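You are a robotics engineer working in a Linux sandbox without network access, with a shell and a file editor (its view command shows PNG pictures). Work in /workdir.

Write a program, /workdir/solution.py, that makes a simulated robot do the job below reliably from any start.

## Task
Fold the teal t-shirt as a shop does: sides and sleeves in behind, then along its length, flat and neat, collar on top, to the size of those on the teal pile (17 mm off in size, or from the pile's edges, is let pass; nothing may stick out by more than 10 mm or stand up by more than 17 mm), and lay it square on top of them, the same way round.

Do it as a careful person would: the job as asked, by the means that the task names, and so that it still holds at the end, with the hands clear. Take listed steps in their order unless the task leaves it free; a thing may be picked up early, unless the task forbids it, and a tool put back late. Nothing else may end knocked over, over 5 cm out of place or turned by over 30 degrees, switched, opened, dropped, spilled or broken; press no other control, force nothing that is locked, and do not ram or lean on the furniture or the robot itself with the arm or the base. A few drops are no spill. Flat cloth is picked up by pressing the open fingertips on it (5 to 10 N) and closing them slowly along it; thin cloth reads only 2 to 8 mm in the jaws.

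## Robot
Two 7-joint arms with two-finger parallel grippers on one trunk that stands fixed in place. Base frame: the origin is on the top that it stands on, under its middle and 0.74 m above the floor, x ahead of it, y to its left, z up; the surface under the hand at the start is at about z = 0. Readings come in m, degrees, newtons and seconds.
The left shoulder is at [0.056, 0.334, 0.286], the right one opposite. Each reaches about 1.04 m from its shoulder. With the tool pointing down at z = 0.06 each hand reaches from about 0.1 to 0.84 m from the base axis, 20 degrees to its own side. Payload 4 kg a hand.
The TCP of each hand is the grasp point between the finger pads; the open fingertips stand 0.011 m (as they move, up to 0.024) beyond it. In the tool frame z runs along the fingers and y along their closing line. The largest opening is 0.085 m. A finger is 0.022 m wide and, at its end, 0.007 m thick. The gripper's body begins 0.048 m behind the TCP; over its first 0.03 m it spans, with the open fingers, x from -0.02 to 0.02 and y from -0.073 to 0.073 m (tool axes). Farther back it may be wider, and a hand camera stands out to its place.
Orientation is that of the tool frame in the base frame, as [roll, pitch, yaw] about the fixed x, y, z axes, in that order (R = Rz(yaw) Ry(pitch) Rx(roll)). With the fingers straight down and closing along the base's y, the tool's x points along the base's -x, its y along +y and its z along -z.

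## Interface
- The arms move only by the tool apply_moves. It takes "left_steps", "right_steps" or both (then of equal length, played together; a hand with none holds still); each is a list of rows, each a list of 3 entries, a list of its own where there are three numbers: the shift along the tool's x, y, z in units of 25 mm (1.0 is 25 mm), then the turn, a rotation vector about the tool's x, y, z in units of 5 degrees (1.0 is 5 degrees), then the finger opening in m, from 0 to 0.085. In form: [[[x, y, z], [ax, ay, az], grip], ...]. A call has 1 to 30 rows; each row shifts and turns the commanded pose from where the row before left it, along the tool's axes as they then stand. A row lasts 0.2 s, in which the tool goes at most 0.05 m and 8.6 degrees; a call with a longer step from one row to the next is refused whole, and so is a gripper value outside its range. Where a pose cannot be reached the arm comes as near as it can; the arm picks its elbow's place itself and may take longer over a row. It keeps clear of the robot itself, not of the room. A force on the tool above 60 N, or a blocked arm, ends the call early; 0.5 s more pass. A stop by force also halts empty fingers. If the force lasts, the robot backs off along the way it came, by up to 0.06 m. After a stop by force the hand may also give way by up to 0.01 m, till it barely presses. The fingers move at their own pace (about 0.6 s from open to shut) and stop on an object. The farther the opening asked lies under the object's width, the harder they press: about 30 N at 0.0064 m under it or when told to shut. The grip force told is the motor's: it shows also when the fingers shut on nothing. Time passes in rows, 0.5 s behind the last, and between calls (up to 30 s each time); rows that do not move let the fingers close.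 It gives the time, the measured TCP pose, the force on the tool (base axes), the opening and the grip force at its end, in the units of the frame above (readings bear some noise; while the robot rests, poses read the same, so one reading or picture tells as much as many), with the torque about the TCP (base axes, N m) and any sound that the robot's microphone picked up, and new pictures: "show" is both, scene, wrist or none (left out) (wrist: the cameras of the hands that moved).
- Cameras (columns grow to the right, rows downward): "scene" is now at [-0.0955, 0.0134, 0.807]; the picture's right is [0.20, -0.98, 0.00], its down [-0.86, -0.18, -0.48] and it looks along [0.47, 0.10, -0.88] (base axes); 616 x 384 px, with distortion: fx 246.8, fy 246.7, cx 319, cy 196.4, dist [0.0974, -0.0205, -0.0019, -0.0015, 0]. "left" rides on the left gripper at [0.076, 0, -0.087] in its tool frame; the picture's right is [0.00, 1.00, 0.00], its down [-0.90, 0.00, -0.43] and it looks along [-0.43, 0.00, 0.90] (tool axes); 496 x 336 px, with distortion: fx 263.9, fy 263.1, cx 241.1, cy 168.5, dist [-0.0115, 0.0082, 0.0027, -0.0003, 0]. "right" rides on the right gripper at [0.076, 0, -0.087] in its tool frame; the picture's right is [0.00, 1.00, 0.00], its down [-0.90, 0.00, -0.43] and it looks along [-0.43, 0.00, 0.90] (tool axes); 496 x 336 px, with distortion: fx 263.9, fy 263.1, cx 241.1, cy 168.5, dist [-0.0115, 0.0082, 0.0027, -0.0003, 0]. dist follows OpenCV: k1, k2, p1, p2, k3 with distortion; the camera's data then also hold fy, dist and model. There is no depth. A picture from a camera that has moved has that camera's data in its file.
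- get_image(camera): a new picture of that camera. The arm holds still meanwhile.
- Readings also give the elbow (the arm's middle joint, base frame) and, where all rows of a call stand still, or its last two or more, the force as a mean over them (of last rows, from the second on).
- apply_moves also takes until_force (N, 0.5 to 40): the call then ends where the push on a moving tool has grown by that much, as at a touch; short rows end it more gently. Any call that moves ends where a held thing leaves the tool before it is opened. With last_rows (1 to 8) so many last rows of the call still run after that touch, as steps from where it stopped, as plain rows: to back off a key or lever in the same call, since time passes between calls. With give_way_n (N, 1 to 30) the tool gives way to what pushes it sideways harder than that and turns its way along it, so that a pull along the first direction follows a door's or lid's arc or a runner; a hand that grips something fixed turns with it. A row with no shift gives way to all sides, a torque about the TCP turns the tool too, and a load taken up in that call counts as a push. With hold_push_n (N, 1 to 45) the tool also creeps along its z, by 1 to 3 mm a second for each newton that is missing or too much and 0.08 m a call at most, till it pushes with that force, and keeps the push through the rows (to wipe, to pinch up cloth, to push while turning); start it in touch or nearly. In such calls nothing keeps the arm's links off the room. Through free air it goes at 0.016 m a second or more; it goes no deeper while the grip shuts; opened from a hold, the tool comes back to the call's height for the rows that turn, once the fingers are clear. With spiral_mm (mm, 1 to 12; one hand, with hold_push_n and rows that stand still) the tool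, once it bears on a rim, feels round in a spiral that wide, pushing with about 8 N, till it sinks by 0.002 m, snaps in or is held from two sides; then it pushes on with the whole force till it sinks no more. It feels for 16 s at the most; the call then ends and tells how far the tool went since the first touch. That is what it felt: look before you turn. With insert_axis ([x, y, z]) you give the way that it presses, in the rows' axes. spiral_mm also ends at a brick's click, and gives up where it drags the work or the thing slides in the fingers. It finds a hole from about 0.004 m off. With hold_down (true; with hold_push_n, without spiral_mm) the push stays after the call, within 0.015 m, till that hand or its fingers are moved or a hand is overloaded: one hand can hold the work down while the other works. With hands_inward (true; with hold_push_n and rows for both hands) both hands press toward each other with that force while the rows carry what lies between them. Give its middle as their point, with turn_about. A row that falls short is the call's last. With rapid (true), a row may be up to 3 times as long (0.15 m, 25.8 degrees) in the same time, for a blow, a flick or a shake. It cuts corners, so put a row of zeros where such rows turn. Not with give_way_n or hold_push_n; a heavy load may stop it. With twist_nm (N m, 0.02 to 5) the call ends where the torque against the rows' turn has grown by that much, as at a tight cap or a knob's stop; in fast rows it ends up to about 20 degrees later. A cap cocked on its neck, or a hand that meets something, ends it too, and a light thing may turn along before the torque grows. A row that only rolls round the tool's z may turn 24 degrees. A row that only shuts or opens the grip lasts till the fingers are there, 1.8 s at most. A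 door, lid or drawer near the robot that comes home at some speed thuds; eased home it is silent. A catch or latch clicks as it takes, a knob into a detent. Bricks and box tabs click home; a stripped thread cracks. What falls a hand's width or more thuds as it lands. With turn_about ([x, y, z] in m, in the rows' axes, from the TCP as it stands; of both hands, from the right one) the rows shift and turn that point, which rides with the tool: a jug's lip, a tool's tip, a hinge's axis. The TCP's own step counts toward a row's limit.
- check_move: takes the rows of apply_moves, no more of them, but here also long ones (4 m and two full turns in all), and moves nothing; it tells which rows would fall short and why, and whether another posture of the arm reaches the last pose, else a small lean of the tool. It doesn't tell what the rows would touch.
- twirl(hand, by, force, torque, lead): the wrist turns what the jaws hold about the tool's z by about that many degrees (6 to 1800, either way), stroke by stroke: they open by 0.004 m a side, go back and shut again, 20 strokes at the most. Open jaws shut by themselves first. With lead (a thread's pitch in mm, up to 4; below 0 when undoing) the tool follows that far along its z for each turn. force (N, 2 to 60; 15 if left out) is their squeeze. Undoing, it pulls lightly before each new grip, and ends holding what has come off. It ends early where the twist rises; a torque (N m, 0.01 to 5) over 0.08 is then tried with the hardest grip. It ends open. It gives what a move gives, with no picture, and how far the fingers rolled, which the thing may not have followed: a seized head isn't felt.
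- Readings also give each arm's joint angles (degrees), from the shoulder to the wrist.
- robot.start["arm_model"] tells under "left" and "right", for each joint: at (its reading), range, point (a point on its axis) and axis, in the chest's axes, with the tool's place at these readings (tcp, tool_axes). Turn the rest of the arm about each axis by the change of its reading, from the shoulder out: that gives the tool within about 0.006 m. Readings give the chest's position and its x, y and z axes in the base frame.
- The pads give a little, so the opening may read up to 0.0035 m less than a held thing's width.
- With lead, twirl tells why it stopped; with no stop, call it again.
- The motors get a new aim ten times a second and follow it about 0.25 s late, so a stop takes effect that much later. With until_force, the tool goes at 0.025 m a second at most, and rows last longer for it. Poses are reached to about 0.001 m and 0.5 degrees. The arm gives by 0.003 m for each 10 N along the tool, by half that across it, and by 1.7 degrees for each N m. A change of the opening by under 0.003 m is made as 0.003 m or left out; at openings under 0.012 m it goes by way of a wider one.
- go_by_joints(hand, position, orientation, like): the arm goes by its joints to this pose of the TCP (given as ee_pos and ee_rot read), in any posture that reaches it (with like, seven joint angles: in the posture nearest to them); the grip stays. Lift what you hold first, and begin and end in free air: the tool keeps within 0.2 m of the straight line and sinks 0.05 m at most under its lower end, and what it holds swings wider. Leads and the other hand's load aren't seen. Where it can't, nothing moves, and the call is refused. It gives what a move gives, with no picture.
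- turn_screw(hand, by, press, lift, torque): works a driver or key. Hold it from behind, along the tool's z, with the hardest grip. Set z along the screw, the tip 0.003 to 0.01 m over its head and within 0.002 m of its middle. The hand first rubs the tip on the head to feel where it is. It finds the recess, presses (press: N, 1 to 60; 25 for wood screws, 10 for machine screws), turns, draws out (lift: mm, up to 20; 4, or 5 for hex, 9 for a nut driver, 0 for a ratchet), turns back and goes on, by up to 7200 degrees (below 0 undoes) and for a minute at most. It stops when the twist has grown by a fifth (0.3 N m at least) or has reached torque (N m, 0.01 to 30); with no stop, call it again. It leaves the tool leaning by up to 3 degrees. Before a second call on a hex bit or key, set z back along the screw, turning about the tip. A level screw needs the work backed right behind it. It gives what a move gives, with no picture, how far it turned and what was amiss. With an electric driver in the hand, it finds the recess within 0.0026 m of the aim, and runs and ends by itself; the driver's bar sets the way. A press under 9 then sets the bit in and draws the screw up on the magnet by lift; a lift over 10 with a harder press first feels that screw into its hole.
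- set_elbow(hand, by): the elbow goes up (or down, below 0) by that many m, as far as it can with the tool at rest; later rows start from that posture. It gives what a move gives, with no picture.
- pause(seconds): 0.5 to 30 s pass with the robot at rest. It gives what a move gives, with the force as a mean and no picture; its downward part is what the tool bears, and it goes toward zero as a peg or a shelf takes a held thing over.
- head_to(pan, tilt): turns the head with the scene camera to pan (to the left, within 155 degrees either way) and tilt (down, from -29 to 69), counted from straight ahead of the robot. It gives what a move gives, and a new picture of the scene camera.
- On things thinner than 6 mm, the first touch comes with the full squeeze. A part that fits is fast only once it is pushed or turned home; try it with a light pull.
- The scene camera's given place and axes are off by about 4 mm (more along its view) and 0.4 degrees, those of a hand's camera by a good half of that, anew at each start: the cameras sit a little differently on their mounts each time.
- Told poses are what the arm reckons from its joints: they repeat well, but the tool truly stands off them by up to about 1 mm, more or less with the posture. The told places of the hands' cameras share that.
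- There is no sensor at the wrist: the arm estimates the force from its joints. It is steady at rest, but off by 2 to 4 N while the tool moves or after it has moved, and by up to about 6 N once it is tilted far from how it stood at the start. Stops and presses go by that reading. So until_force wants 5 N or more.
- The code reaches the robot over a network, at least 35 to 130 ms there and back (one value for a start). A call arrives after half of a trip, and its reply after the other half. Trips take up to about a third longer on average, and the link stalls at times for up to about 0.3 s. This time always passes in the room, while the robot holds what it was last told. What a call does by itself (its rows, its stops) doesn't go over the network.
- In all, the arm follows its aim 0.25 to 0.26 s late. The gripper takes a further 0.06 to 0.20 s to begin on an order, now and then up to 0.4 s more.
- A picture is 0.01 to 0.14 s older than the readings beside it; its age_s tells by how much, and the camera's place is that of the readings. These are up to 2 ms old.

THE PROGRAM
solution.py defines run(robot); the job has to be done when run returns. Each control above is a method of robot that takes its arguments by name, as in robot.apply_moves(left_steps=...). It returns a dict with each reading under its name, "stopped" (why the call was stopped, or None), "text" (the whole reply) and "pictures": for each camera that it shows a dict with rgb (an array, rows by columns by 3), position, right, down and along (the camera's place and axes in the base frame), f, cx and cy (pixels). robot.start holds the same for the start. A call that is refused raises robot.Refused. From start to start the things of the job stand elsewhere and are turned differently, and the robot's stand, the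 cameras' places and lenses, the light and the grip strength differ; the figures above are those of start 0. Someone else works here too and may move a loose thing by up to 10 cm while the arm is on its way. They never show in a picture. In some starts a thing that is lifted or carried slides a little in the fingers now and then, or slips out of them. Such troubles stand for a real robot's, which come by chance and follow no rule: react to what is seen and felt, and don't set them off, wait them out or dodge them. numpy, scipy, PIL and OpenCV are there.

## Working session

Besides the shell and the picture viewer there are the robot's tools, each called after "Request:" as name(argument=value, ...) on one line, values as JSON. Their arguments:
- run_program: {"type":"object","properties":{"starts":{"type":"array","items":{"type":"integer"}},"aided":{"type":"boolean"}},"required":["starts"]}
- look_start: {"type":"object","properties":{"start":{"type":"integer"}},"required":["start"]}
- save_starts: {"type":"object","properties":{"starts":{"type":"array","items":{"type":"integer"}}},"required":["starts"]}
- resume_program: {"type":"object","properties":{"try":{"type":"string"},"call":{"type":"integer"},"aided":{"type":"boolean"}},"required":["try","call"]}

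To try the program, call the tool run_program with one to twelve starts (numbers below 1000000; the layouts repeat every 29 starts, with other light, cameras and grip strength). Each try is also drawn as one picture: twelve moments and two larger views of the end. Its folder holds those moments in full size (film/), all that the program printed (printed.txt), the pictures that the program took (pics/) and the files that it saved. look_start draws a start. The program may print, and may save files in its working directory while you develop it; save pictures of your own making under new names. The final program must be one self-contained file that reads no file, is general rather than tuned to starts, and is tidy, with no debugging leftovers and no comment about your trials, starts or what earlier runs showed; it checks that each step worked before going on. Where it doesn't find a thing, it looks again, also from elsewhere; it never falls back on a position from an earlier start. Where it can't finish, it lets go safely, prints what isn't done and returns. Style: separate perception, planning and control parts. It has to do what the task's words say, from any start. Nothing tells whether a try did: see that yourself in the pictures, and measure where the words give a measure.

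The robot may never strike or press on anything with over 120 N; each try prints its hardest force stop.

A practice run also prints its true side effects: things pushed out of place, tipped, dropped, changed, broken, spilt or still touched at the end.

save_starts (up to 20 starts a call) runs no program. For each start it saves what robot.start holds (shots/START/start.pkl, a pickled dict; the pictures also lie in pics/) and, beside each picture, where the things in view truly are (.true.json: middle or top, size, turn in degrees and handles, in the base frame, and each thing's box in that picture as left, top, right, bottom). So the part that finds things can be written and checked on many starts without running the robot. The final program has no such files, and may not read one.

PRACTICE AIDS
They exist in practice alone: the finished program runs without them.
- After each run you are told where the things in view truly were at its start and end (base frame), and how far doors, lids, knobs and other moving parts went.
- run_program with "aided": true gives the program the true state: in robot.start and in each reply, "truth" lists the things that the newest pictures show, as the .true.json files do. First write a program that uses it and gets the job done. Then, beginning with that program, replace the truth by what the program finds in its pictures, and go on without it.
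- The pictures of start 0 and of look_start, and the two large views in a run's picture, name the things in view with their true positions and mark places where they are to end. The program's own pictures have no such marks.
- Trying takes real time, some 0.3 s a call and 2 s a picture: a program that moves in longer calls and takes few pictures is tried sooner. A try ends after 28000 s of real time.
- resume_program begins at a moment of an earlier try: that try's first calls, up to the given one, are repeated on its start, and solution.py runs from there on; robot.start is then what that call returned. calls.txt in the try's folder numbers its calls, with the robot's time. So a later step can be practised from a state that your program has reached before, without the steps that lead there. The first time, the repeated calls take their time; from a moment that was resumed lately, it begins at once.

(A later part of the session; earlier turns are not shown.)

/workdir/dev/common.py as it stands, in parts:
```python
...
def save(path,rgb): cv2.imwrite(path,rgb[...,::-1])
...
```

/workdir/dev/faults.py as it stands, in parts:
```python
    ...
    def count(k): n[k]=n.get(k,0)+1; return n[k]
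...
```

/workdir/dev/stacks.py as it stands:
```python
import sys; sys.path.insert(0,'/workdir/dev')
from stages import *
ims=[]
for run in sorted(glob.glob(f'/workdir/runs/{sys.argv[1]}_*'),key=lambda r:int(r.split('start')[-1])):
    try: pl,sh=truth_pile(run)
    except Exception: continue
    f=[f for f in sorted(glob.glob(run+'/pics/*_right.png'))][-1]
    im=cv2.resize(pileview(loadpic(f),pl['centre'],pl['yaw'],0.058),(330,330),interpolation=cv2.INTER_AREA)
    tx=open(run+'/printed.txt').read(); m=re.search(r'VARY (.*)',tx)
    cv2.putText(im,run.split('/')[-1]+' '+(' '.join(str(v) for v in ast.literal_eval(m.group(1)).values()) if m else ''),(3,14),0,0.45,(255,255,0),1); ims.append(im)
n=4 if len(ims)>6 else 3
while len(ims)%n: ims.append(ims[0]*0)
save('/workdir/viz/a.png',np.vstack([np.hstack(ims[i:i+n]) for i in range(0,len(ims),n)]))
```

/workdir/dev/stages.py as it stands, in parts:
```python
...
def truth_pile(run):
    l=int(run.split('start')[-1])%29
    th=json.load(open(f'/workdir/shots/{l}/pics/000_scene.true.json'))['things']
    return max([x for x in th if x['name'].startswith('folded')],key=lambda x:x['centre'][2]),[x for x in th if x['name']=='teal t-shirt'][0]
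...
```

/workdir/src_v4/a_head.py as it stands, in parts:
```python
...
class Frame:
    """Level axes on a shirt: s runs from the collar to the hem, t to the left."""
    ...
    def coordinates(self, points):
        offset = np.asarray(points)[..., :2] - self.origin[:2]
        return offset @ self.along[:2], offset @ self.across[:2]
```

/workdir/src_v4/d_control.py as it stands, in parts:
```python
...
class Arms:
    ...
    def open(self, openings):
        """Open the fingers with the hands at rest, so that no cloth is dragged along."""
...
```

Request:
run_program(starts=[300,301,302,303,304,305,306,307,308,309,310,311])

```text
start 300: the program ran to its end; ended at 266 s after 119 calls; force stops 0; side effects: none; picture: runs/042_start300/film.png
truly, at the start (base frame, m): teal t-shirt middle [0.364, -0.059, 0.002], its own corners (two of the hem, then the upper outer ends) [[0.603, -0.214, 0.002], [0.587, 0.119, 0.002], [0.237, 0.187, 0.003], [0.262, -0.317, 0.003]], the middle of its top edge [0.161, -0.07, 0.002], 100% lying open; dye lot cards box middle [0.565, 0.335, 0.03], turned -90.0 degrees; folded teal t-shirt middle [0.465, -0.428, 0.031], turned 109.0 degrees; folded teal t-shirt middle [0.457, -0.438, 0.01], turned 106.0 degrees; purple shade leaf middle [0.386, 0.445, 0.016], turned -91.0 degrees; orange shade leaf middle [0.312, 0.445, 0.016], turned -89.0 degrees; leaf rest middle [0.275, 0.445, 0.007], turned -90.0 degrees; blue shade leaf middle [0.238, 0.445, 0.016], turned -93.0 degrees
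truly, at the end (base frame, m): teal t-shirt middle [0.464, -0.425, 0.053], its own corners (two of the hem, then the upper outer ends) [[0.376, -0.499, 0.049], [0.352, -0.398, 0.047], [0.433, -0.45, 0.047], [0.403, -0.422, 0.058]], the middle of its top edge [0.359, -0.461, 0.044], 29% lying open; purple shade leaf middle [0.386, 0.445, 0.016], turned -91.0 degrees; dye lot cards box middle [0.565, 0.335, 0.03], turned -90.0 degrees; orange shade leaf middle [0.312, 0.445, 0.016], turned -89.0 degrees; folded teal t-shirt middle [0.466, -0.428, 0.031], turned 108.0 degrees; leaf rest middle [0.275, 0.445, 0.007], turned -90.0 degrees; blue shade leaf middle [0.238, 0.445, 0.016], turned -93.0 degrees; folded teal t-shirt middle [0.457, -0.438, 0.01], turned 106.0 degrees; yellow shade leaf middle [0.164, 0.445, 0.016], turned -88.0 degrees; leaflet middle [0.559, 0.68, 0.133], turned -90.0 degrees; back cover middle [0.36, 0.68, 0.036], turned -90.0 degrees; cover rest middle [0.36, 0.68, 0.007], turned -90.0 degrees
The shirt lies folded on the pile.

start 301: the program ran to its end; ended at 270 s after 121 calls; force stops 0; side effects: none; picture: runs/042_start301/film.png
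truly, at the start (base frame, m): teal t-shirt middle [0.403, -0.067, 0.002], its own corners (two of the hem, then the upper outer ends) [[0.636, -0.232, 0.002], [0.633, 0.101, 0.002], [0.286, 0.184, 0.003], [0.29, -0.32, 0.003]], the middle of its top edge [0.2, -0.068, 0.002], 100% lying open; folded teal t-shirt middle [0.427, -0.432, 0.031], turned 106.0 degrees; folded teal t-shirt middle [0.418, -0.444, 0.01], turned 104.0 degrees; dye lot cards box middle [0.565, 0.335, 0.03], turned -90.0 degrees; purple shade leaf middle [0.386, 0.445, 0.016], turned -91.0 degrees
truly, at the end (base frame, m): teal t-shirt middle [0.431, -0.433, 0.054], its own corners (two of the hem, then the upper outer ends) [[0.355, -0.517, 0.05], [0.341, -0.435, 0.05], [0.413, -0.429, 0.06], [0.369, -0.424, 0.056]], the middle of its top edge [0.322, -0.463, 0.043], 29% lying open; purple shade leaf middle [0.386, 0.445, 0.016], turned -91.0 degrees; dye lot cards box middle [0.565, 0.335, 0.03], turned -90.0 degrees; orange shade leaf middle [0.312, 0.445, 0.016], turned -89.0 degrees; folded teal t-shirt middle [0.428, -0.432, 0.031], turned 106.0 degrees; leaf rest middle [0.275, 0.445, 0.007], turned -90.0 degrees; blue shade leaf middle [0.238, 0.445, 0.016], turned -93.0 degrees; folded teal t-shirt middle [0.418, -0.444, 0.01], turned 104.0 degrees; yellow shade leaf middle [0.164, 0.445, 0.016], turned -88.0 degrees; leaflet middle [0.559, 0.68, 0.133], turned -90.0 degrees; back cover middle [0.36, 0.68, 0.036], turned -90.0 degrees; cover rest middle [0.36, 0.68, 0.007], turned -90.0 degrees
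The shirt lies folded on the pile.

start 302: the program ran to its end; ended at 281 s after 129 calls; force stops 0; side effects: none; picture: runs/042_start302/film.png
truly, at the start (base frame, m): teal t-shirt middle [0.39, 0.003, 0.002], its own corners (two of the hem, then the upper outer ends) [[0.629, -0.153, 0.002], [0.613, 0.18, 0.002], [0.263, 0.249, 0.003], [0.287, -0.255, 0.003]], the middle of its top edge [0.187, -0.007, 0.002], 100% lying open; dye lot cards box middle [0.615, 0.385, 0.03], turned -90.0 degrees; folded teal t-shirt middle [0.409, -0.375, 0.031], turned 100.0 degrees; folded teal t-shirt middle [0.398, -0.387, 0.01], turned 98.0 degrees; purple shade leaf middle [0.436, 0.495, 0.016], turned -91.0 degrees; orange shade leaf middle [0.362, 0.495, 0.016], turned -89.0 degrees; leaf rest middle [0.325, 0.495, 0.007], turned -90.0 degrees; blue shade leaf middle [0.288, 0.495, 0.016], turned -93.0 degrees
truly, at the end (base frame, m): teal t-shirt middle [0.408, -0.373, 0.053], its own corners (two of the hem, then the upper outer ends) [[0.319, -0.437, 0.045], [0.297, -0.33, 0.045], [0.374, -0.407, 0.047], [0.349, -0.365, 0.058]], the middle of its top edge [0.298, -0.396, 0.042], 29% lying open; purple shade leaf middle [0.436, 0.495, 0.016], turned -91.0 degrees; orange shade leaf middle [0.362, 0.495, 0.016], turned -89.0 degrees; folded teal t-shirt middle [0.41, -0.375, 0.031], turned 100.0 degrees; dye lot cards box middle [0.615, 0.385, 0.03], turned -90.0 degrees; leaf rest middle [0.325, 0.495, 0.007], turned -90.0 degrees; blue shade leaf middle [0.288, 0.495, 0.016], turned -93.0 degrees; folded teal t-shirt middle [0.398, -0.387, 0.01], turned 98.0 degrees; yellow shade leaf middle [0.214, 0.495, 0.016], turned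 -88.0 degrees
The shirt lies folded on the pile.

start 303: the program ran to its end; ended at 239 s after 109 calls; force stops 0; side effects: none; picture: runs/042_start303/film.png
truly, at the start (base frame, m): teal t-shirt middle [0.357, 0.009, 0.002], its own corners (two of the hem, then the upper outer ends) [[0.591, -0.154, 0.002], [0.586, 0.179, 0.002], [0.238, 0.259, 0.003], [0.246, -0.245, 0.003]], the middle of its top edge [0.154, 0.006, 0.002], 100% lying open; folded teal t-shirt middle [0.355, -0.377, 0.031], turned 105.0 degrees; folded teal t-shirt middle [0.345, -0.389, 0.01], turned 102.0 degrees; dye lot cards box middle [0.565, 0.385, 0.03], turned -90.0 degrees; purple shade leaf middle [0.386, 0.495, 0.016], turned -91.0 degrees; orange shade leaf middle [0.312, 0.495, 0.016], turned -89.0 degrees
truly, at the end (base frame, m): teal t-shirt middle [0.357, -0.376, 0.054], its own corners (two of the hem, then the upper outer ends) [[0.287, -0.46, 0.043], [0.268, -0.373, 0.049], [0.32, -0.335, 0.06], [0.3, -0.345, 0.06]], the middle of its top edge [0.248, -0.41, 0.043], 28% lying open; dye lot cards box middle [0.565, 0.385, 0.03], turned -90.0 degrees; purple shade leaf middle [0.386, 0.495, 0.016], turned -91.0 degrees; folded teal t-shirt middle [0.355, -0.377, 0.031], turned 105.0 degrees; orange shade leaf middle [0.312, 0.495, 0.016], turned -89.0 degrees; folded teal t-shirt middle [0.345, -0.389, 0.01], turned 102.0 degrees; leaf rest middle [0.275, 0.495, 0.007], turned -90.0 degrees; blue shade leaf middle [0.238, 0.495, 0.016], turned -93.0 degrees; yellow shade leaf middle [0.164, 0.495, 0.016], turned -88.0 degrees
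The shirt lies folded on the pile.

start 304: the program ran to its end; ended at 265 s after 119 calls; force stops 0; side effects: none; picture: runs/042_start304/film.png
truly, at the start (base frame, m): teal t-shirt middle [0.448, 0.045, 0.002], its own corners (two of the hem, then the upper outer ends) [[0.673, -0.129, 0.002], [0.685, 0.203, 0.002], [0.342, 0.301, 0.003], [0.324, -0.203, 0.003]], the middle of its top edge [0.245, 0.052, 0.002], 100% lying open; folded teal t-shirt middle [0.509, -0.35, 0.031], turned 78.0 degrees; dye lot cards box middle [0.615, 0.435, 0.03], turned -90.0 degrees; folded teal t-shirt middle [0.499, -0.349, 0.01], turned 75.0 degrees; purple shade leaf middle [0.436, 0.545, 0.016], turned -91.0 degrees; orange shade leaf middle [0.362, 0.545, 0.016], turned -89.0 degrees; leaf rest middle [0.325, 0.545, 0.007], turned -90.0 degrees; blue shade leaf middle [0.288, 0.545, 0.016], turned -93.0 degrees
truly, at the end (base frame, m): teal t-shirt middle [0.51, -0.348, 0.053], its own corners (two of the hem, then the upper outer ends) [[0.394, -0.393, 0.046], [0.421, -0.294, 0.048], [0.478, -0.33, 0.054], [0.469, -0.298, 0.056]], the middle of its top edge [0.402, -0.316, 0.043], 28% lying open; folded teal t-shirt middle [0.509, -0.35, 0.031], turned 78.0 degrees; dye lot cards box middle [0.615, 0.435, 0.03], turned -90.0 degrees; purple shade leaf middle [0.436, 0.545, 0.016], turned -91.0 degrees; folded teal t-shirt middle [0.499, -0.349, 0.01], turned 75.0 degrees; orange shade leaf middle [0.362, 0.545, 0.016], turned -89.0 degrees; leaf rest middle [0.325, 0.545, 0.007], turned -90.0 degrees; blue shade leaf middle [0.288, 0.545, 0.016], turned -93.0 degrees; yellow shade leaf middle [0.214, 0.545, 0.016], turned -88.0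 degrees
The shirt lies folded on the pile.

start 305: the program ran to its end; ended at 264 s after 121 calls; force stops 0; side effects: none; picture: runs/042_start305/film.png
truly, at the start (base frame, m): teal t-shirt middle [0.321, 0.091, 0.002], its own corners (two of the hem, then the upper outer ends) [[0.555, -0.072, 0.002], [0.55, 0.261, 0.002], [0.202, 0.341, 0.003], [0.21, -0.163, 0.003]], the middle of its top edge [0.118, 0.088, 0.002], 100% lying open; dye lot cards box middle [0.565, 0.485, 0.03], turned -90.0 degrees; folded teal t-shirt middle [0.413, -0.285, 0.031], turned 87.0 degrees; folded teal t-shirt middle [0.403, -0.285, 0.01], turned 85.0 degrees; purple shade leaf middle [0.386, 0.595, 0.016], turned -91.0 degrees; orange shade leaf middle [0.312, 0.595, 0.016], turned -89.0 degrees; leaf rest middle [0.275, 0.595, 0.007], turned -90.0 degrees; blue shade leaf middle [0.238, 0.595, 0.016], turned -93.0 degrees
truly, at the end (base frame, m): teal t-shirt middle [0.414, -0.29, 0.053], its own corners (two of the hem, then the upper outer ends) [[0.313, -0.346, 0.052], [0.319, -0.249, 0.048], [0.388, -0.282, 0.054], [0.358, -0.281, 0.053]], the middle of its top edge [0.302, -0.282, 0.043], 29% lying open; folded teal t-shirt middle [0.413, -0.285, 0.031], turned 87.0 degrees; dye lot cards box middle [0.565, 0.485, 0.03], turned -90.0 degrees; folded teal t-shirt middle [0.403, -0.285, 0.01], turned 85.0 degrees; purple shade leaf middle [0.386, 0.595, 0.016], turned -91.0 degrees; orange shade leaf middle [0.312, 0.595, 0.016], turned -89.0 degrees; leaf rest middle [0.275, 0.595, 0.007], turned -90.0 degrees; blue shade leaf middle [0.238, 0.595, 0.016], turned -93.0 degrees; yellow shade leaf middle [0.164, 0.595, 0.016],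 turned -88.0 degrees
The shirt lies folded on the pile.

start 306: the program ran to its end; ended at 293 s after 137 calls; force stops 0; side effects: none; picture: runs/042_start306/film.png
truly, at the start (base frame, m): teal t-shirt middle [0.357, -0.058, 0.002], its own corners (two of the hem, then the upper outer ends) [[0.595, -0.216, 0.002], [0.582, 0.117, 0.002], [0.233, 0.189, 0.003], [0.252, -0.315, 0.003]], the middle of its top edge [0.154, -0.066, 0.002], 100% lying open; folded teal t-shirt middle [0.362, -0.441, 0.031], turned 103.0 degrees; folded teal t-shirt middle [0.352, -0.454, 0.01], turned 101.0 degrees; dye lot cards box middle [0.565, 0.335, 0.03], turned -90.0 degrees; purple shade leaf middle [0.386, 0.445, 0.016], turned -91.0 degrees; orange shade leaf middle [0.312, 0.445, 0.016], turned -89.0 degrees; leaf rest middle [0.275, 0.445, 0.007], turned -90.0 degrees; blue shade leaf middle [0.238, 0.445, 0.016], turned -93.0 degrees
truly, at the end (base frame, m): teal t-shirt middle [0.368, -0.433, 0.052], its own corners (two of the hem, then the upper outer ends) [[0.3, -0.515, 0.043], [0.299, -0.338, 0.015], [0.331, -0.434, 0.062], [0.297, -0.413, 0.053]], the middle of its top edge [0.245, -0.457, 0.042], 31% lying open; purple shade leaf middle [0.386, 0.445, 0.016], turned -91.0 degrees; dye lot cards box middle [0.565, 0.335, 0.03], turned -90.0 degrees; orange shade leaf middle [0.312, 0.445, 0.016], turned -89.0 degrees; folded teal t-shirt middle [0.362, -0.441, 0.031], turned 103.0 degrees; leaf rest middle [0.275, 0.445, 0.007], turned -90.0 degrees; blue shade leaf middle [0.238, 0.445, 0.016], turned -93.0 degrees; folded teal t-shirt middle [0.352, -0.454, 0.01], turned 101.0 degrees; yellow shade leaf middle [0.164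, 0.445, 0.016], turned -88.0 degrees; leaflet middle [0.559, 0.68, 0.133], turned -90.0 degrees; back cover middle [0.36, 0.68, 0.036], turned -90.0 degrees; cover rest middle [0.36, 0.68, 0.007], turned -90.0 degrees
The shirt lies folded on the pile.

start 307: the program ran to its end; ended at 247 s after 115 calls; force stops 0; side effects: none; picture: runs/042_start307/film.png
truly, at the start (base frame, m): teal t-shirt middle [0.37, -0.014, 0.002], its own corners (two of the hem, then the upper outer ends) [[0.59, -0.194, 0.002], [0.611, 0.138, 0.002], [0.271, 0.245, 0.003], [0.24, -0.258, 0.003]], the middle of its top edge [0.167, -0.001, 0.002], 100% lying open; folded teal t-shirt middle [0.493, -0.367, 0.031], turned 86.0 degrees; folded teal t-shirt middle [0.483, -0.366, 0.01], turned 84.0 degrees; dye lot cards box middle [0.565, 0.385, 0.03], turned -90.0 degrees; purple shade leaf middle [0.386, 0.495, 0.016], turned -91.0 degrees
truly, at the end (base frame, m): teal t-shirt middle [0.495, -0.37, 0.053], its own corners (two of the hem, then the upper outer ends) [[0.391, -0.408, 0.044], [0.403, -0.326, 0.048], [0.472, -0.347, 0.059], [0.451, -0.321, 0.06]], the middle of its top edge [0.381, -0.368, 0.043], 27% lying open; dye lot cards box middle [0.565, 0.385, 0.03], turned -90.0 degrees; purple shade leaf middle [0.386, 0.495, 0.016], turned -91.0 degrees; folded teal t-shirt middle [0.493, -0.367, 0.031], turned 86.0 degrees; orange shade leaf middle [0.312, 0.495, 0.016], turned -89.0 degrees; folded teal t-shirt middle [0.483, -0.366, 0.01], turned 84.0 degrees; leaf rest middle [0.275, 0.495, 0.007], turned -90.0 degrees; blue shade leaf middle [0.238, 0.495, 0.016], turned -93.0 degrees; yellow shade leaf middle [0.164, 0.495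, 0.016], turned -88.0 degrees
The shirt lies folded on the pile.

start 308: the program ran to its end; ended at 266 s after 119 calls; force stops 0; side effects: none; picture: runs/042_start308/film.png
truly, at the start (base frame, m): teal t-shirt middle [0.391, 0.002, 0.002], its own corners (two of the hem, then the upper outer ends) [[0.611, -0.179, 0.002], [0.633, 0.153, 0.002], [0.293, 0.262, 0.003], [0.26, -0.242, 0.003]], the middle of its top edge [0.188, 0.015, 0.002], 100% lying open; folded teal t-shirt middle [0.39, -0.396, 0.031], turned 78.0 degrees; folded teal t-shirt middle [0.38, -0.394, 0.01], turned 75.0 degrees; dye lot cards box middle [0.615, 0.385, 0.03], turned -90.0 degrees; purple shade leaf middle [0.436, 0.495, 0.016], turned -91.0 degrees; orange shade leaf middle [0.362, 0.495, 0.016], turned -89.0 degrees; leaf rest middle [0.325, 0.495, 0.007], turned -90.0 degrees; blue shade leaf middle [0.288, 0.495, 0.016], turned -93.0 degrees
truly, at the end (base frame, m): teal t-shirt middle [0.391, -0.394, 0.053], its own corners (two of the hem, then the upper outer ends) [[0.261, -0.44, 0.053], [0.299, -0.322, 0.053], [0.387, -0.374, 0.06], [0.36, -0.343, 0.061]], the middle of its top edge [0.285, -0.371, 0.043], 28% lying open; purple shade leaf middle [0.436, 0.495, 0.016], turned -91.0 degrees; orange shade leaf middle [0.362, 0.495, 0.016], turned -89.0 degrees; dye lot cards box middle [0.615, 0.385, 0.03], turned -90.0 degrees; folded teal t-shirt middle [0.391, -0.395, 0.031], turned 78.0 degrees; leaf rest middle [0.325, 0.495, 0.007], turned -90.0 degrees; blue shade leaf middle [0.288, 0.495, 0.016], turned -93.0 degrees; folded teal t-shirt middle [0.38, -0.394, 0.01], turned 75.0 degrees; yellow shade leaf middle [0.214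, 0.495, 0.016], turned -88.0 degrees
The shirt lies folded on the pile.

start 309: the program ran to its end; ended at 276 s after 127 calls; force stops 0; side effects: none; picture: runs/042_start309/film.png
truly, at the start (base frame, m): teal t-shirt middle [0.332, 0.0, 0.002], its own corners (two of the hem, then the upper outer ends) [[0.57, -0.158, 0.002], [0.557, 0.175, 0.002], [0.208, 0.247, 0.003], [0.227, -0.257, 0.003]], the middle of its top edge [0.129, -0.008, 0.002], 100% lying open; dye lot cards box middle [0.565, 0.385, 0.03], turned -90.0 degrees; folded teal t-shirt middle [0.363, -0.4, 0.031], turned 92.0 degrees; folded teal t-shirt middle [0.352, -0.405, 0.01], turned 90.0 degrees; purple shade leaf middle [0.386, 0.495, 0.016], turned -91.0 degrees; orange shade leaf middle [0.312, 0.495, 0.016], turned -89.0 degrees; leaf rest middle [0.275, 0.495, 0.007], turned -90.0 degrees; blue shade leaf middle [0.238, 0.495, 0.016], turned -93.0 degrees
truly, at the end (base frame, m): teal t-shirt middle [0.365, -0.407, 0.053], its own corners (two of the hem, then the upper outer ends) [[0.264, -0.453, 0.045], [0.29, -0.377, 0.048], [0.301, -0.444, 0.052], [0.315, -0.369, 0.058]], the middle of its top edge [0.247, -0.423, 0.039], 29% lying open; dye lot cards box middle [0.565, 0.385, 0.03], turned -90.0 degrees; purple shade leaf middle [0.386, 0.495, 0.016], turned -91.0 degrees; folded teal t-shirt middle [0.364, -0.4, 0.031], turned 92.0 degrees; orange shade leaf middle [0.312, 0.495, 0.016], turned -89.0 degrees; folded teal t-shirt middle [0.352, -0.405, 0.01], turned 90.0 degrees; leaf rest middle [0.275, 0.495, 0.007], turned -90.0 degrees; blue shade leaf middle [0.238, 0.495, 0.016], turned -93.0 degrees
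The shirt lies folded on the pile.

start 310: the program ran to its end; ended at 275 s after 123 calls; force stops 0; side effects: none; picture: runs/042_start310/film.png
truly, at the start (base frame, m): teal t-shirt middle [0.469, 0.003, 0.002], its own corners (two of the hem, then the upper outer ends) [[0.699, -0.165, 0.002], [0.702, 0.168, 0.002], [0.356, 0.256, 0.003], [0.352, -0.248, 0.003]], the middle of its top edge [0.266, 0.004, 0.002], 100% lying open; folded teal t-shirt middle [0.496, -0.412, 0.031], turned 85.0 degrees; dye lot cards box middle [0.615, 0.385, 0.03], turned -90.0 degrees; folded teal t-shirt middle [0.487, -0.41, 0.01], turned 82.0 degrees
truly, at the end (base frame, m): teal t-shirt middle [0.499, -0.418, 0.054], its own corners (two of the hem, then the upper outer ends) [[0.402, -0.459, 0.048], [0.411, -0.378, 0.05], [0.486, -0.405, 0.06], [0.428, -0.388, 0.052]], the middle of its top edge [0.384, -0.407, 0.043], 29% lying open; purple shade leaf middle [0.436, 0.495, 0.016], turned -91.0 degrees; orange shade leaf middle [0.362, 0.495, 0.016], turned -89.0 degrees; folded teal t-shirt middle [0.497, -0.412, 0.031], turned 85.0 degrees; dye lot cards box middle [0.615, 0.385, 0.03], turned -90.0 degrees; leaf rest middle [0.325, 0.495, 0.007], turned -90.0 degrees; blue shade leaf middle [0.288, 0.495, 0.016], turned -93.0 degrees; folded teal t-shirt middle [0.487, -0.41, 0.01], turned 82.0 degrees; yellow shade leaf middle [0.214, 0.495, 0.016], turned -88.0 degrees
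The shirt lies folded on the pile.

start 311: the program ran to its end; ended at 247 s after 115 calls; force stops 0; side effects: none; picture: runs/042_start311/film.png
truly, at the start (base frame, m): teal t-shirt middle [0.338, -0.015, 0.002], its own corners (two of the hem, then the upper outer ends) [[0.576, -0.173, 0.002], [0.563, 0.16, 0.002], [0.214, 0.232, 0.003], [0.233, -0.272, 0.003]], the middle of its top edge [0.135, -0.023, 0.002], 100% lying open; folded teal t-shirt middle [0.48, -0.388, 0.031], turned 87.0 degrees; folded teal t-shirt middle [0.47, -0.388, 0.01], turned 84.0 degrees; dye lot cards box middle [0.565, 0.385, 0.03], turned -90.0 degrees
truly, at the end (base frame, m): teal t-shirt middle [0.491, -0.39, 0.054], its own corners (two of the hem, then the upper outer ends) [[0.391, -0.462, 0.044], [0.418, -0.322, 0.044], [0.468, -0.364, 0.057], [0.444, -0.345, 0.057]], the middle of its top edge [0.375, -0.39, 0.043], 28% lying open; dye lot cards box middle [0.565, 0.385, 0.03], turned -90.0 degrees; purple shade leaf middle [0.386, 0.495, 0.016], turned -91.0 degrees; folded teal t-shirt middle [0.481, -0.388, 0.031], turned 87.0 degrees; orange shade leaf middle [0.312, 0.495, 0.016], turned -89.0 degrees; folded teal t-shirt middle [0.47, -0.388, 0.01], turned 84.0 degrees; leaf rest middle [0.275, 0.495, 0.007], turned -90.0 degrees; blue shade leaf middle [0.238, 0.495, 0.016], turned -93.0 degrees; yellow shade leaf middle [0.164, 0.495, 0.016], turned -88.0 degrees
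The shirt lies folded on the pile.
```

```bash
cd /workdir && python3 dev/stacks.py 042; python3 dev/prof.py 042; ls runs/042_start306 runs/042_start306/film runs/042_start306/pics
```

```text
042_start300   L  94  96  97  97  95  92  89 R  97  98  98  96  93  91  92 far 110 113 110 near 115 119 yaw  0.3 off  -0 top - 
042_start301   L  89  92  92  90  91  90  87 R  96 101 102  98  95  90  89 far 112 116 113 near 115 109 yaw  1.3 off  -3 top - 
042_start302   L  99  99  98  94  94  92  91 R  96  96  99  95  90  90  88 far 109 111 109 near 120 113 yaw  0.2 off   1 top - 
042_start303   L  96  98  95  92  89  87  83 R  99 100 100  97  93  92  90 far 113 115 112 near 118 113 yaw -0.6 off  -2 top - 
042_start304   L  92  95  96  95  92  89  87 R  95  95  95  90  86  86  87 far 109 112 109 near 124 114 yaw  0.9 off   1 top - 
042_start305   L  91  92  91  89  88  87  86 R 102 103 102 102  99  96  96 far 111 115 115 near 111 110 yaw  0.3 off  -5 top - 
042_start306   L 103 103 100 105  99  96  93 R  89  90  96  94  91  85  84 far 120 122 119 near 110 112 yaw -0.5 off   5 top - 
042_start307   L  87  89  90  89  87  84  87 R  95  96  97  96  94  92  91 far 111 113 111 near 115 109 yaw  0.3 off  -4 top - 
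042_start308   L  97 100  99  98  93  89  86 R  94  95  93  90  86  87  85 far 109 112 109 near 121 114 yaw -0.4 off   2 top - 
042_start309   L  93  93  89  89  86  83  81 R  96  97  95  98  98  97  97 far 115 119 115 near 105 103 yaw -2.2 off  -5 top - 
042_start310   L  90  92  91  91  89  87  83 R 100 102 101  99  96  93  89 far 111 115 112 near 113 111 yaw  0.9 off  -4 top - 
042_start311   L  92  94  98  93  89  87  85 R  93  95  98  98  94  92  92 far 115 120 117 near 110 104 yaw -1.2 off  -2 top - 
mean [94, 95, 95, 93, 91, 89, 87, 96, 97, 98, 96, 93, 91, 90, 112, 115, 113, 115, 111, 0, -1]
sd   [4.4, 3.9, 3.6, 4.5, 3.7, 3.3, 3.2, 3.5, 3.6, 2.9, 3.4, 3.9, 3.5, 3.8, 3.2, 3.3, 3.3, 5.3, 4.2, 0.9, 3.0]
runs/042_start306:
calls.txt
film
film.png
pics
printed.txt
solution.py

runs/042_start306/film:
00_0s.png
01_29s.png
02_47s.png
03_70s.png
04_88s.png
05_107s.png
06_124s.png
07_152s.png
08_181s.png
09_214s.png
10_251s.png
11_293s.png

runs/042_start306/pics:
000_left.json
000_left.png
000_right.json
000_right.png
000_scene.json
000_scene.png
006_right.json
006_right.png
012_right.json
012_right.png
015_right.json
015_right.png
020_left.json
020_left.png
021_right.json
021_right.png
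035_right.json
035_right.png
040_left.json
040_left.png
041_right.json
041_right.png
055_right.json
055_right.png
058_right.json
058_right.png
062_left.json
062_left.png
063_right.json
063_right.png
068_left.json
068_left.png
069_right.json
069_right.png
077_right.json
077_right.png
137_right.json
137_right.png
155_right.json
155_right.png
168_right.json
168_right.png
```

View /workdir/viz/a.png

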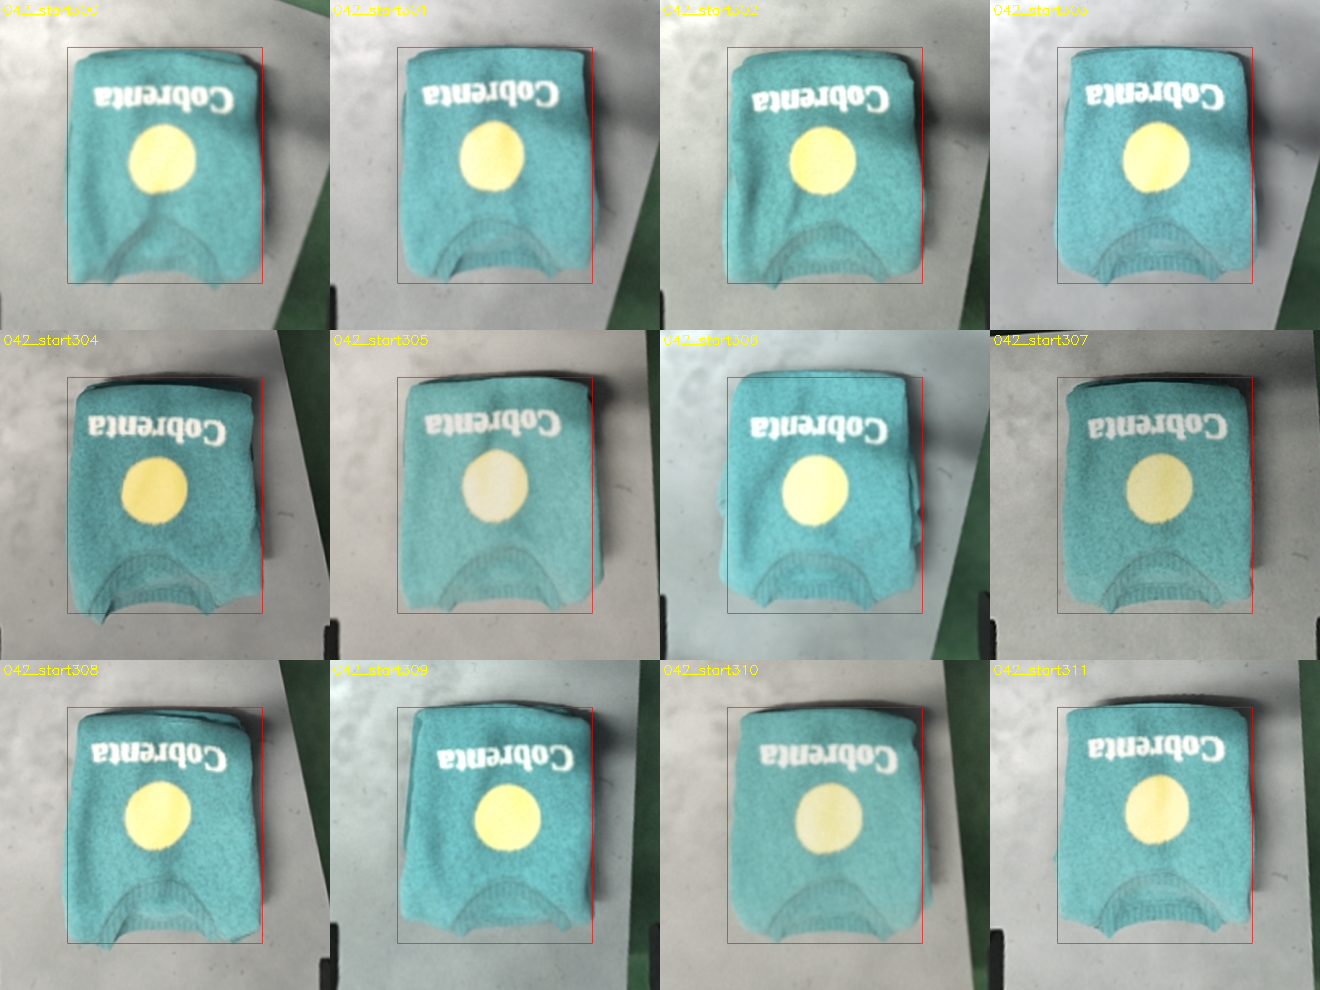

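View /workdir/runs/042_start306/film.png

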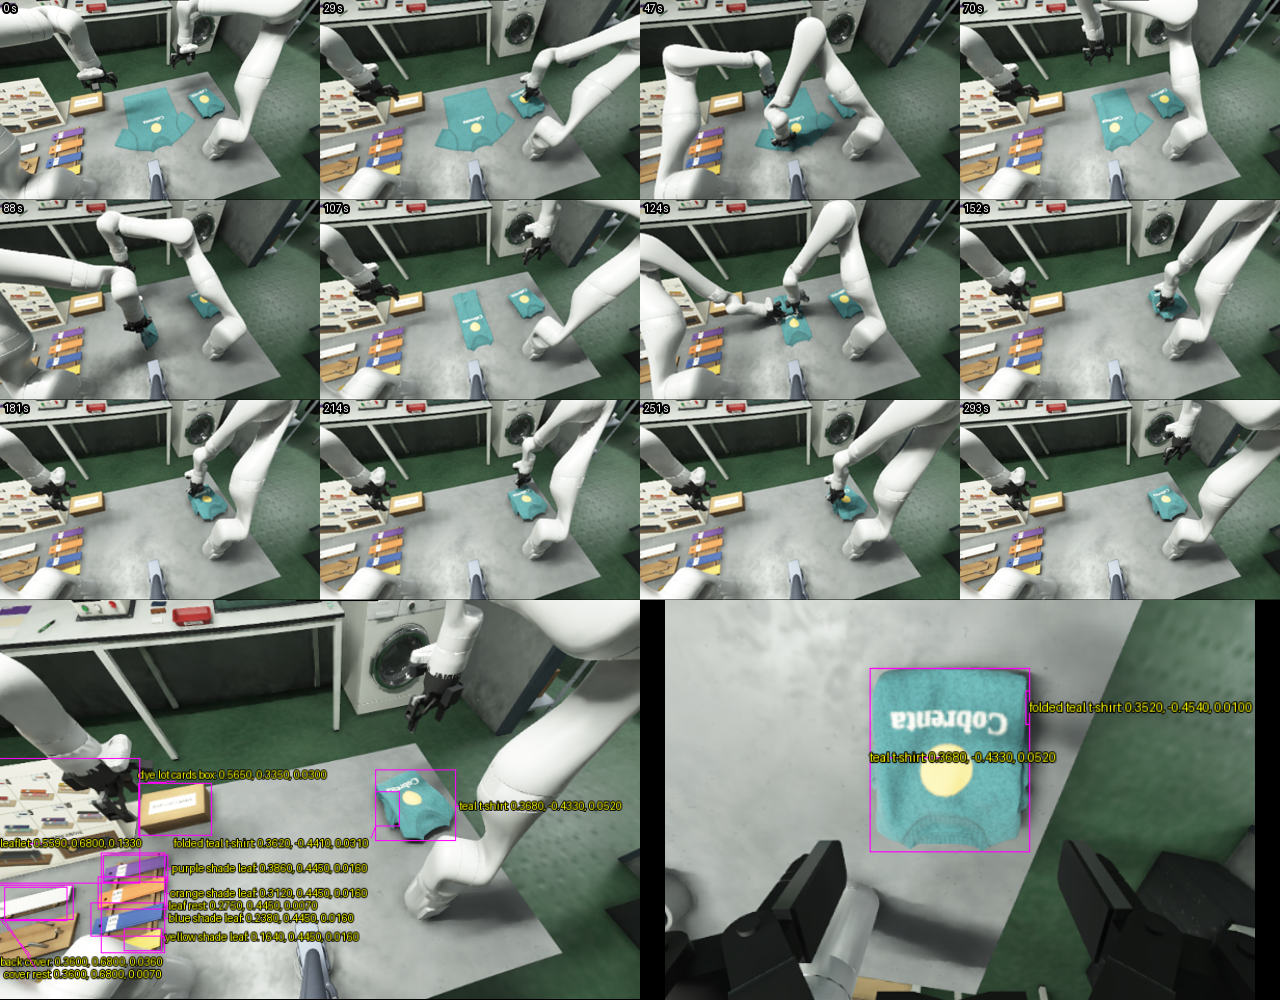

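```bash
cd /workdir && python3 - <<'E'
from PIL import Image
r='runs/042_start306/pics/'
names=['035_right','055_right','068_left','069_right','077_right','137_right','155_right','168_right','062_left']
W=Image.new('RGB',(496*3,336*3))
for i,n in enumerate(names):
    W.paste(Image.open(r+n+'.png').convert('RGB'),((i%3)*496,(i//3)*336))
W.save('viz/b.png')
im=Image.open('runs/042_start306/film/11_293s.png'); print(im.size)
E
sed -n 60,80p runs/042_start306/calls.txt
```

```text
(640, 400)
60 151.5 s apply_moves
61 153.7 s apply_moves
62 155.4 s apply_moves
63 157.5 s apply_moves
64 159.2 s apply_moves
65 161.5 s apply_moves
66 163.2 s apply_moves
67 165.5 s apply_moves
68 167.1 s apply_moves
69 169.4 s apply_moves
70 171.2 s apply_moves
71 173.3 s apply_moves
72 175.0 s apply_moves
73 177.3 s apply_moves
74 179.0 s apply_moves
75 181.0 s apply_moves
76 182.6 s apply_moves
77 184.7 s apply_moves
78 186.4 s apply_moves
79 188.4 s apply_moves
80 190.1 s apply_moves
```

View /workdir/viz/b.png

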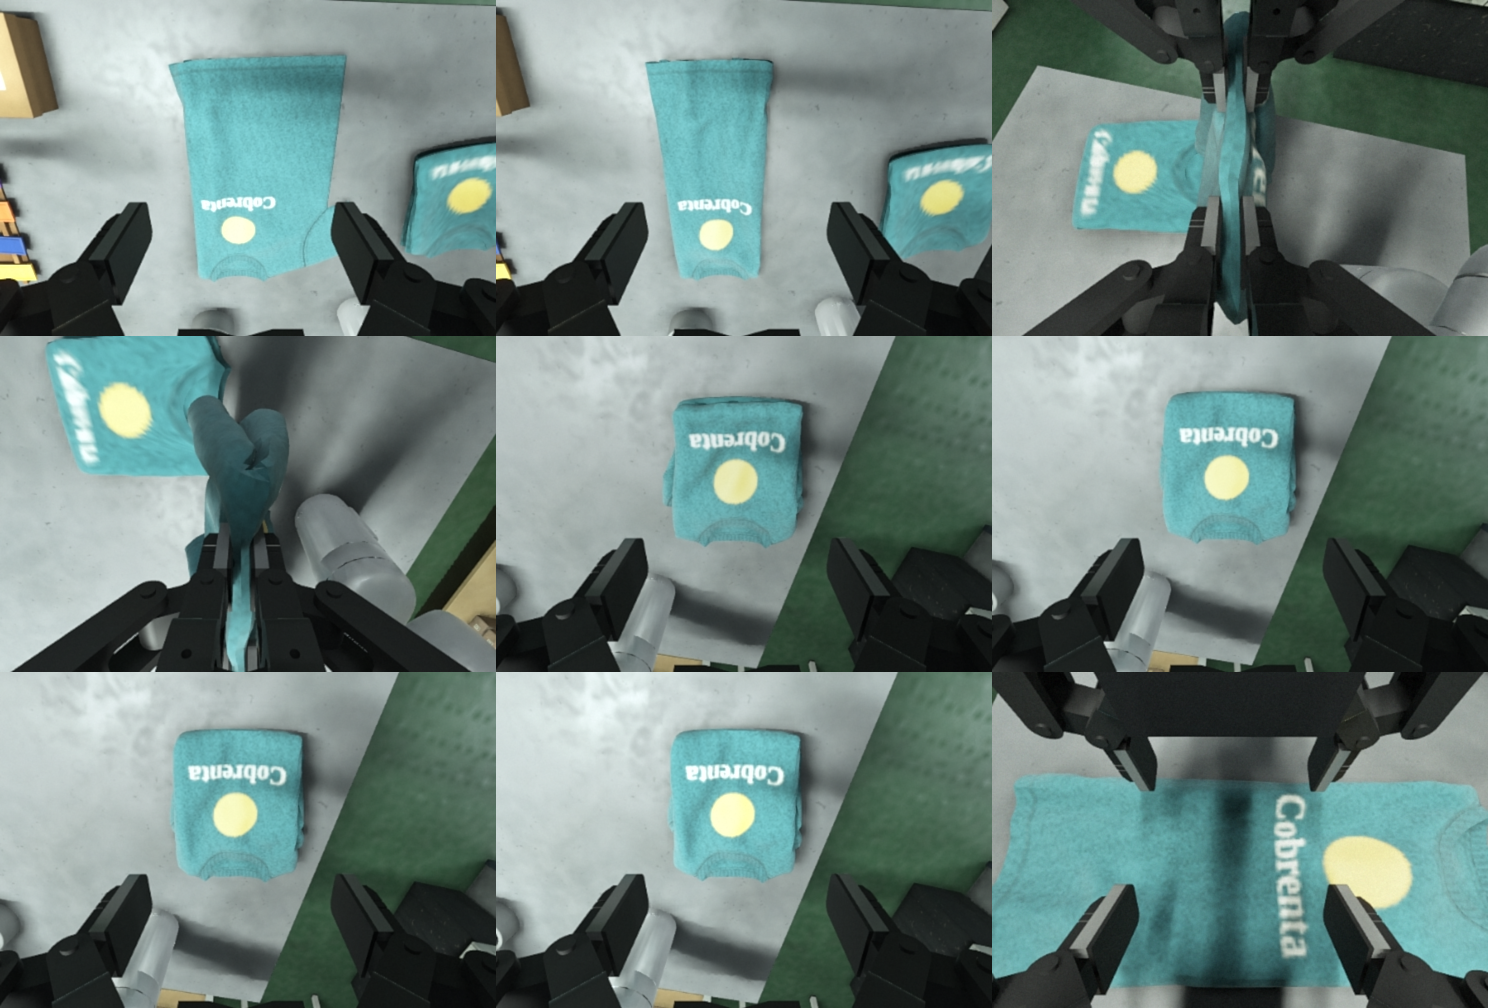

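```bash
cd /workdir && cat > dev/hem.py <<'E'
import sys; sys.path.insert(0,'/workdir/dev')
from stages import truth_pile
import glob,re,os,ast
exec(open('/workdir/src/a_head.py').read())
for rn in sys.argv[1:]:
  out=[]
  for run in sorted(glob.glob(f'/workdir/runs/{rn}_*'),key=lambda r:int(r.split('start')[-1])):
    if not os.path.exists(run+'/log.txt'): continue
    lg=open(run+'/log.txt').read()
    if lg.count('\nSTACK')<1 or 'TRUE' not in lg: continue
    t=ast.literal_eval(re.findall(r'TRUE (.*)',lg)[-1]); pl,sh=truth_pile(run); F=Frame(pl['centre'],pl['yaw']-90)
    s,tt=F.coordinates(t['own_corners']); z=np.array(t['own_corners'])[:,2]
    st=int(run.split('start')[-1])
    out.append('%d(%d,%+d):%d/%d%s'%(st,st%29,pl['yaw']-90,tt[0]*1e3,tt[1]*1e3,'!' if z.min()<0.036 else ''))
  print(rn,' '.join(out))
E
python3 dev/hem.py 025 026 027 028 029 030 031 032 033 034 035 036 041; ls dev; sed -n 1,30p dev/stages.py
```

```text
025 34(5,-21):-73/20 36(7,+5):-25/70 37(8,+11):-62/25 42(13,+15):-75/26 43(14,-12):-28/43 45(16,+13):-50/31 48(19,+2):-18/54! 51(22,-15):-48/35 56(27,+3):-36/130!
026 
027 
028 29(0,-5):-51/36 33(4,+8):-8/47 36(7,+5):-52/45 38(9,+4):-73/21 44(15,-3):-53/36 48(19,+2):-41/38 49(20,-5):-30/35 55(26,+1):-37/18 57(28,-5):-56/39
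029 59(1,+1):-55/25 60(2,+1):-58/23 63(5,-21):-49/19 64(6,+4):-43/36 66(8,+11):-48/35 68(10,+19):-56/11 70(12,+10):-47/49 71(13,+15):-54/28 72(14,-12):-52/73 85(27,+3):-29/30
030 70(12,+10):-45/48
031 72(14,-12):-44/75
032 61(3,+0):-39/46 69(11,+16):-37/32 74(16,+13):-43/45 75(17,-4):-31/49 76(18,-12):-21/7 81(23,+0):-36/21 82(24,+8):-29/21 83(25,+10):-38/43
033 87(0,-5):-35/63 91(4,+8):-73/34 94(7,+5):-65/34 96(9,+4):-26/29 97(10,+19):-61/33 99(12,+10):-70/32 114(27,+3):-28/12 115(28,-5):-16/25
034 99(12,+10):-84/23
035 87(0,-5):-59/12 88(1,+1):-56/53 89(2,+1):-36/39 91(4,+8):-63/45 92(5,-21):-39/47 93(6,+4):-38/55 96(9,+4):-37/41 99(12,+10):-57/40 100(13,+15):-76/52 101(14,-12):-44/16 114(27,+3):-22/27 115(28,-5):-39/37
036 87(0,-5):-46/46 89(2,+1):-62/25 91(4,+8):-48/46 93(6,+4):-81/26 100(13,+15):-45/68 102(15,-3):-59/47 103(16,+13):-62/30 104(17,-4):-57/25 105(18,-12):-40/32 106(19,+2):-99/43! 108(21,-3):-38/48
041 107(20,-5):-73/37 203(0,-5):-38/59 206(3,+0):-57/31 212(9,+4):-61/29 222(19,+2):-60/68 240(8,+11):-37/42 258(26,+1):-61/43 267(6,+4):-45/31
apex.py
casts.pkl
casts.py
common.py
contra.py
contra2.py
faults.py
geo.py
hem.py
hm.py
hms.py
hooks.py
last.py
lg.sh
lib0.py
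mkres.py
mont.py
prof.py
r.py
reach.py
res.py
seq.py
sh.py
skew.py
stacks.py
stages.py
tdeg.py
tgain.py
tint.py
tloc.py
tloc2.py
tp.py
tp2.py
tru.py
tstart.py
v17.py
x.py
y.py
import sys; sys.path.insert(0,'/workdir/dev')
from common import *
import glob,re,ast
def truth_pile(run):
    l=int(run.split('start')[-1])%29
    th=json.load(open(f'/workdir/shots/{l}/pics/000_scene.true.json'))['things']
    return max([x for x in th if x['name'].startswith('folded')],key=lambda x:x['centre'][2]),[x for x in th if x['name']=='teal t-shirt'][0]
if __name__=='__main__':
  rows=[]
  for run in sorted(glob.glob(f'/workdir/runs/{sys.argv[1]}_*'),key=lambda r:int(r.split('start')[-1])):
    if len(sys.argv)>2 and run.split('start')[-1] not in sys.argv[2:]: continue
    pl,sh=truth_pile(run)
    fs=[f for f in sorted(glob.glob(run+'/pics/*.png')) if not os.path.basename(f).startswith('000') and 'scene' not in f]
    r=[]
    for f in fs[3:]:
        p=loadpic(f); c=sh['centre']
        if p['position'][1]<pl['centre'][1]+0.12: im=cv2.resize(pileview(p,pl['centre'],pl['yaw'],0.058),(330,330),interpolation=cv2.INTER_AREA)
        else: im=topview(p,c[0]-0.25,c[0]+0.28,c[1]-0.17,c[1]+0.17,res=0.53/330,grid=False)[:330]
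        r.append(im)
    r=np.hstack(r) if r else np.zeros((330,10,3),np.uint8); r=r.copy(); cv2.putText(r,run.split('/')[-1],(3,14),0,0.5,(255,255,0),1); rows.append(r)
  if len(rows)>3:
    W=max(r.shape[1] for r in rows); rows=[np.pad(r,((0,0),(0,W-r.shape[1]),(0,0))) for r in rows]
    if len(rows)%2: rows.append(rows[0]*0)
    rows=[np.hstack(rows[i:i+2]) for i in range(0,len(rows),2)]
  W=max(r.shape[1] for r in rows)
  save('/workdir/viz/a.png',np.vstack([np.pad(r,((0,0),(0,W-r.shape[1]),(0,0))) for r in rows]))
```

```bash
cd /workdir && cat > dev/apx.py <<'E'
import sys,glob,json
from PIL import Image,ImageDraw
runs=[r for a in sys.argv[1:] for r in sorted(glob.glob('/workdir/runs/'+a+'*'))]
tiles=[]
for r in runs:
    L=sorted(glob.glob(r+'/pics/*_left.png'))[-1]; n=int(L.split('/')[-1][:3]); R=r+'/pics/%03d_right.png'%(n+1)
    t=Image.new('RGB',(330,300))
    t.paste(Image.open(L).convert('RGB').crop((160,36,325,336)),(0,0)); t.paste(Image.open(R).convert('RGB').crop((160,0,325,300)),(165,0))
    ImageDraw.Draw(t).text((2,2),r.split('/')[-1],fill=(255,255,0)); tiles.append(t)
W=Image.new('RGB',(330*4,300*((len(tiles)+3)//4)))
for i,t in enumerate(tiles): W.paste(t,((i%4)*330,(i//4)*300))
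W.save('/workdir/viz/b.png')
E
python3 dev/apx.py 042_start30[0-6] 036_start106 036_start93 041_start222 042_start311 042_start308; grep -n -i "crease\|press_side\|pat" src_v1/*.py | head -20; cat dev/x.py; cat dev/mkres.py | head -40
```

```text
src_v1/a_head.py:13:from scipy.spatial.transform import Rotation
src_v1/b_perception.py:9:Patch = namedtuple("Patch", "outline area centre disc lettering")
src_v1/b_perception.py:66:    def patches(self):
src_v1/b_perception.py:76:        return sorted(found, key=lambda patch: -patch.area)
src_v1/b_perception.py:87:        return Patch(outline=cells_to_base(rim),
src_v1/b_perception.py:134:    def __init__(self, patch):
src_v1/b_perception.py:135:        if patch.disc is None or patch.lettering is None:
src_v1/b_perception.py:137:        self.patch = patch
src_v1/b_perception.py:138:        way = patch.lettering - patch.disc
src_v1/b_perception.py:144:        self.frame = Frame(self.patch.disc, heading)
src_v1/b_perception.py:145:        self.s, self.t = self.frame.coordinates(self.patch.outline)
src_v1/c_planning.py:24:PAT_PITCH, PAT_INSET = 0.028, 0.013
src_v1/c_planning.py:25:PAT_HEIGHTS = (0.05, 0.016, 0.010, 0.006, 0.003, 0.003, 0.05)     # m over the pile
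src_v1/c_planning.py:159:def patting_points(shape, pile):
src_v1/c_planning.py:161:    sides = [(s, side * (shape.half_width(side, s, 0.012) - PAT_INSET))
src_v1/c_planning.py:162:             for s in np.arange(shape.collar + 0.06, shape.end - 0.02, PAT_PITCH)
src_v1/c_planning.py:165:    end = [(shape.end - PAT_INSET, middle + side * t)
src_v1/c_planning.py:174:def plan_patting(reach, points, frame):
src_v1/c_planning.py:179:        way += [fingertips_at(point + height * UP, rotation, SHUT) for height in PAT_HEIGHTS]
src_v1/d_control.py:26:    paths = {hand: [] for hand in ways}
_after(TopView,'locate',lambda v,r:L('NOTE locate %.2f'%r[0],r[1].origin.round(3),round(r[1].heading,1)))
_o=overhang
def overhang(*a):
    r=_o(*a); L('NOTE overhang %.0f'%(r*1e3)); return r
_after(Job,'let_go',lambda j,r:P('LET GO'))
import sys,pickle
o,hd,l,w,top=pickle.load(open(f'/workdir/runs/{sys.argv[1]}/state.pkl','rb'))['pile']
open('/workdir/dev/r.py','w').write(open('/workdir/dev/x.py').read()+f'''
def _run(robot):
    import pickle
    robot.start.setdefault('arm_model',_AM); j=Job(robot); j.pile=Pile(Frame({o.tolist()},{hd}),{l},{w},{top}); _pile(j,0)
    j.arms.opening['right']=OPEN if robot.start['right_finger_gap']>0.07 else float(robot.start['right_finger_gap'])
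    {sys.argv[2]}
_AM={pickle.load(open('/workdir/shots/0/start.pkl','rb'))['arm_model']!r}
''')
```

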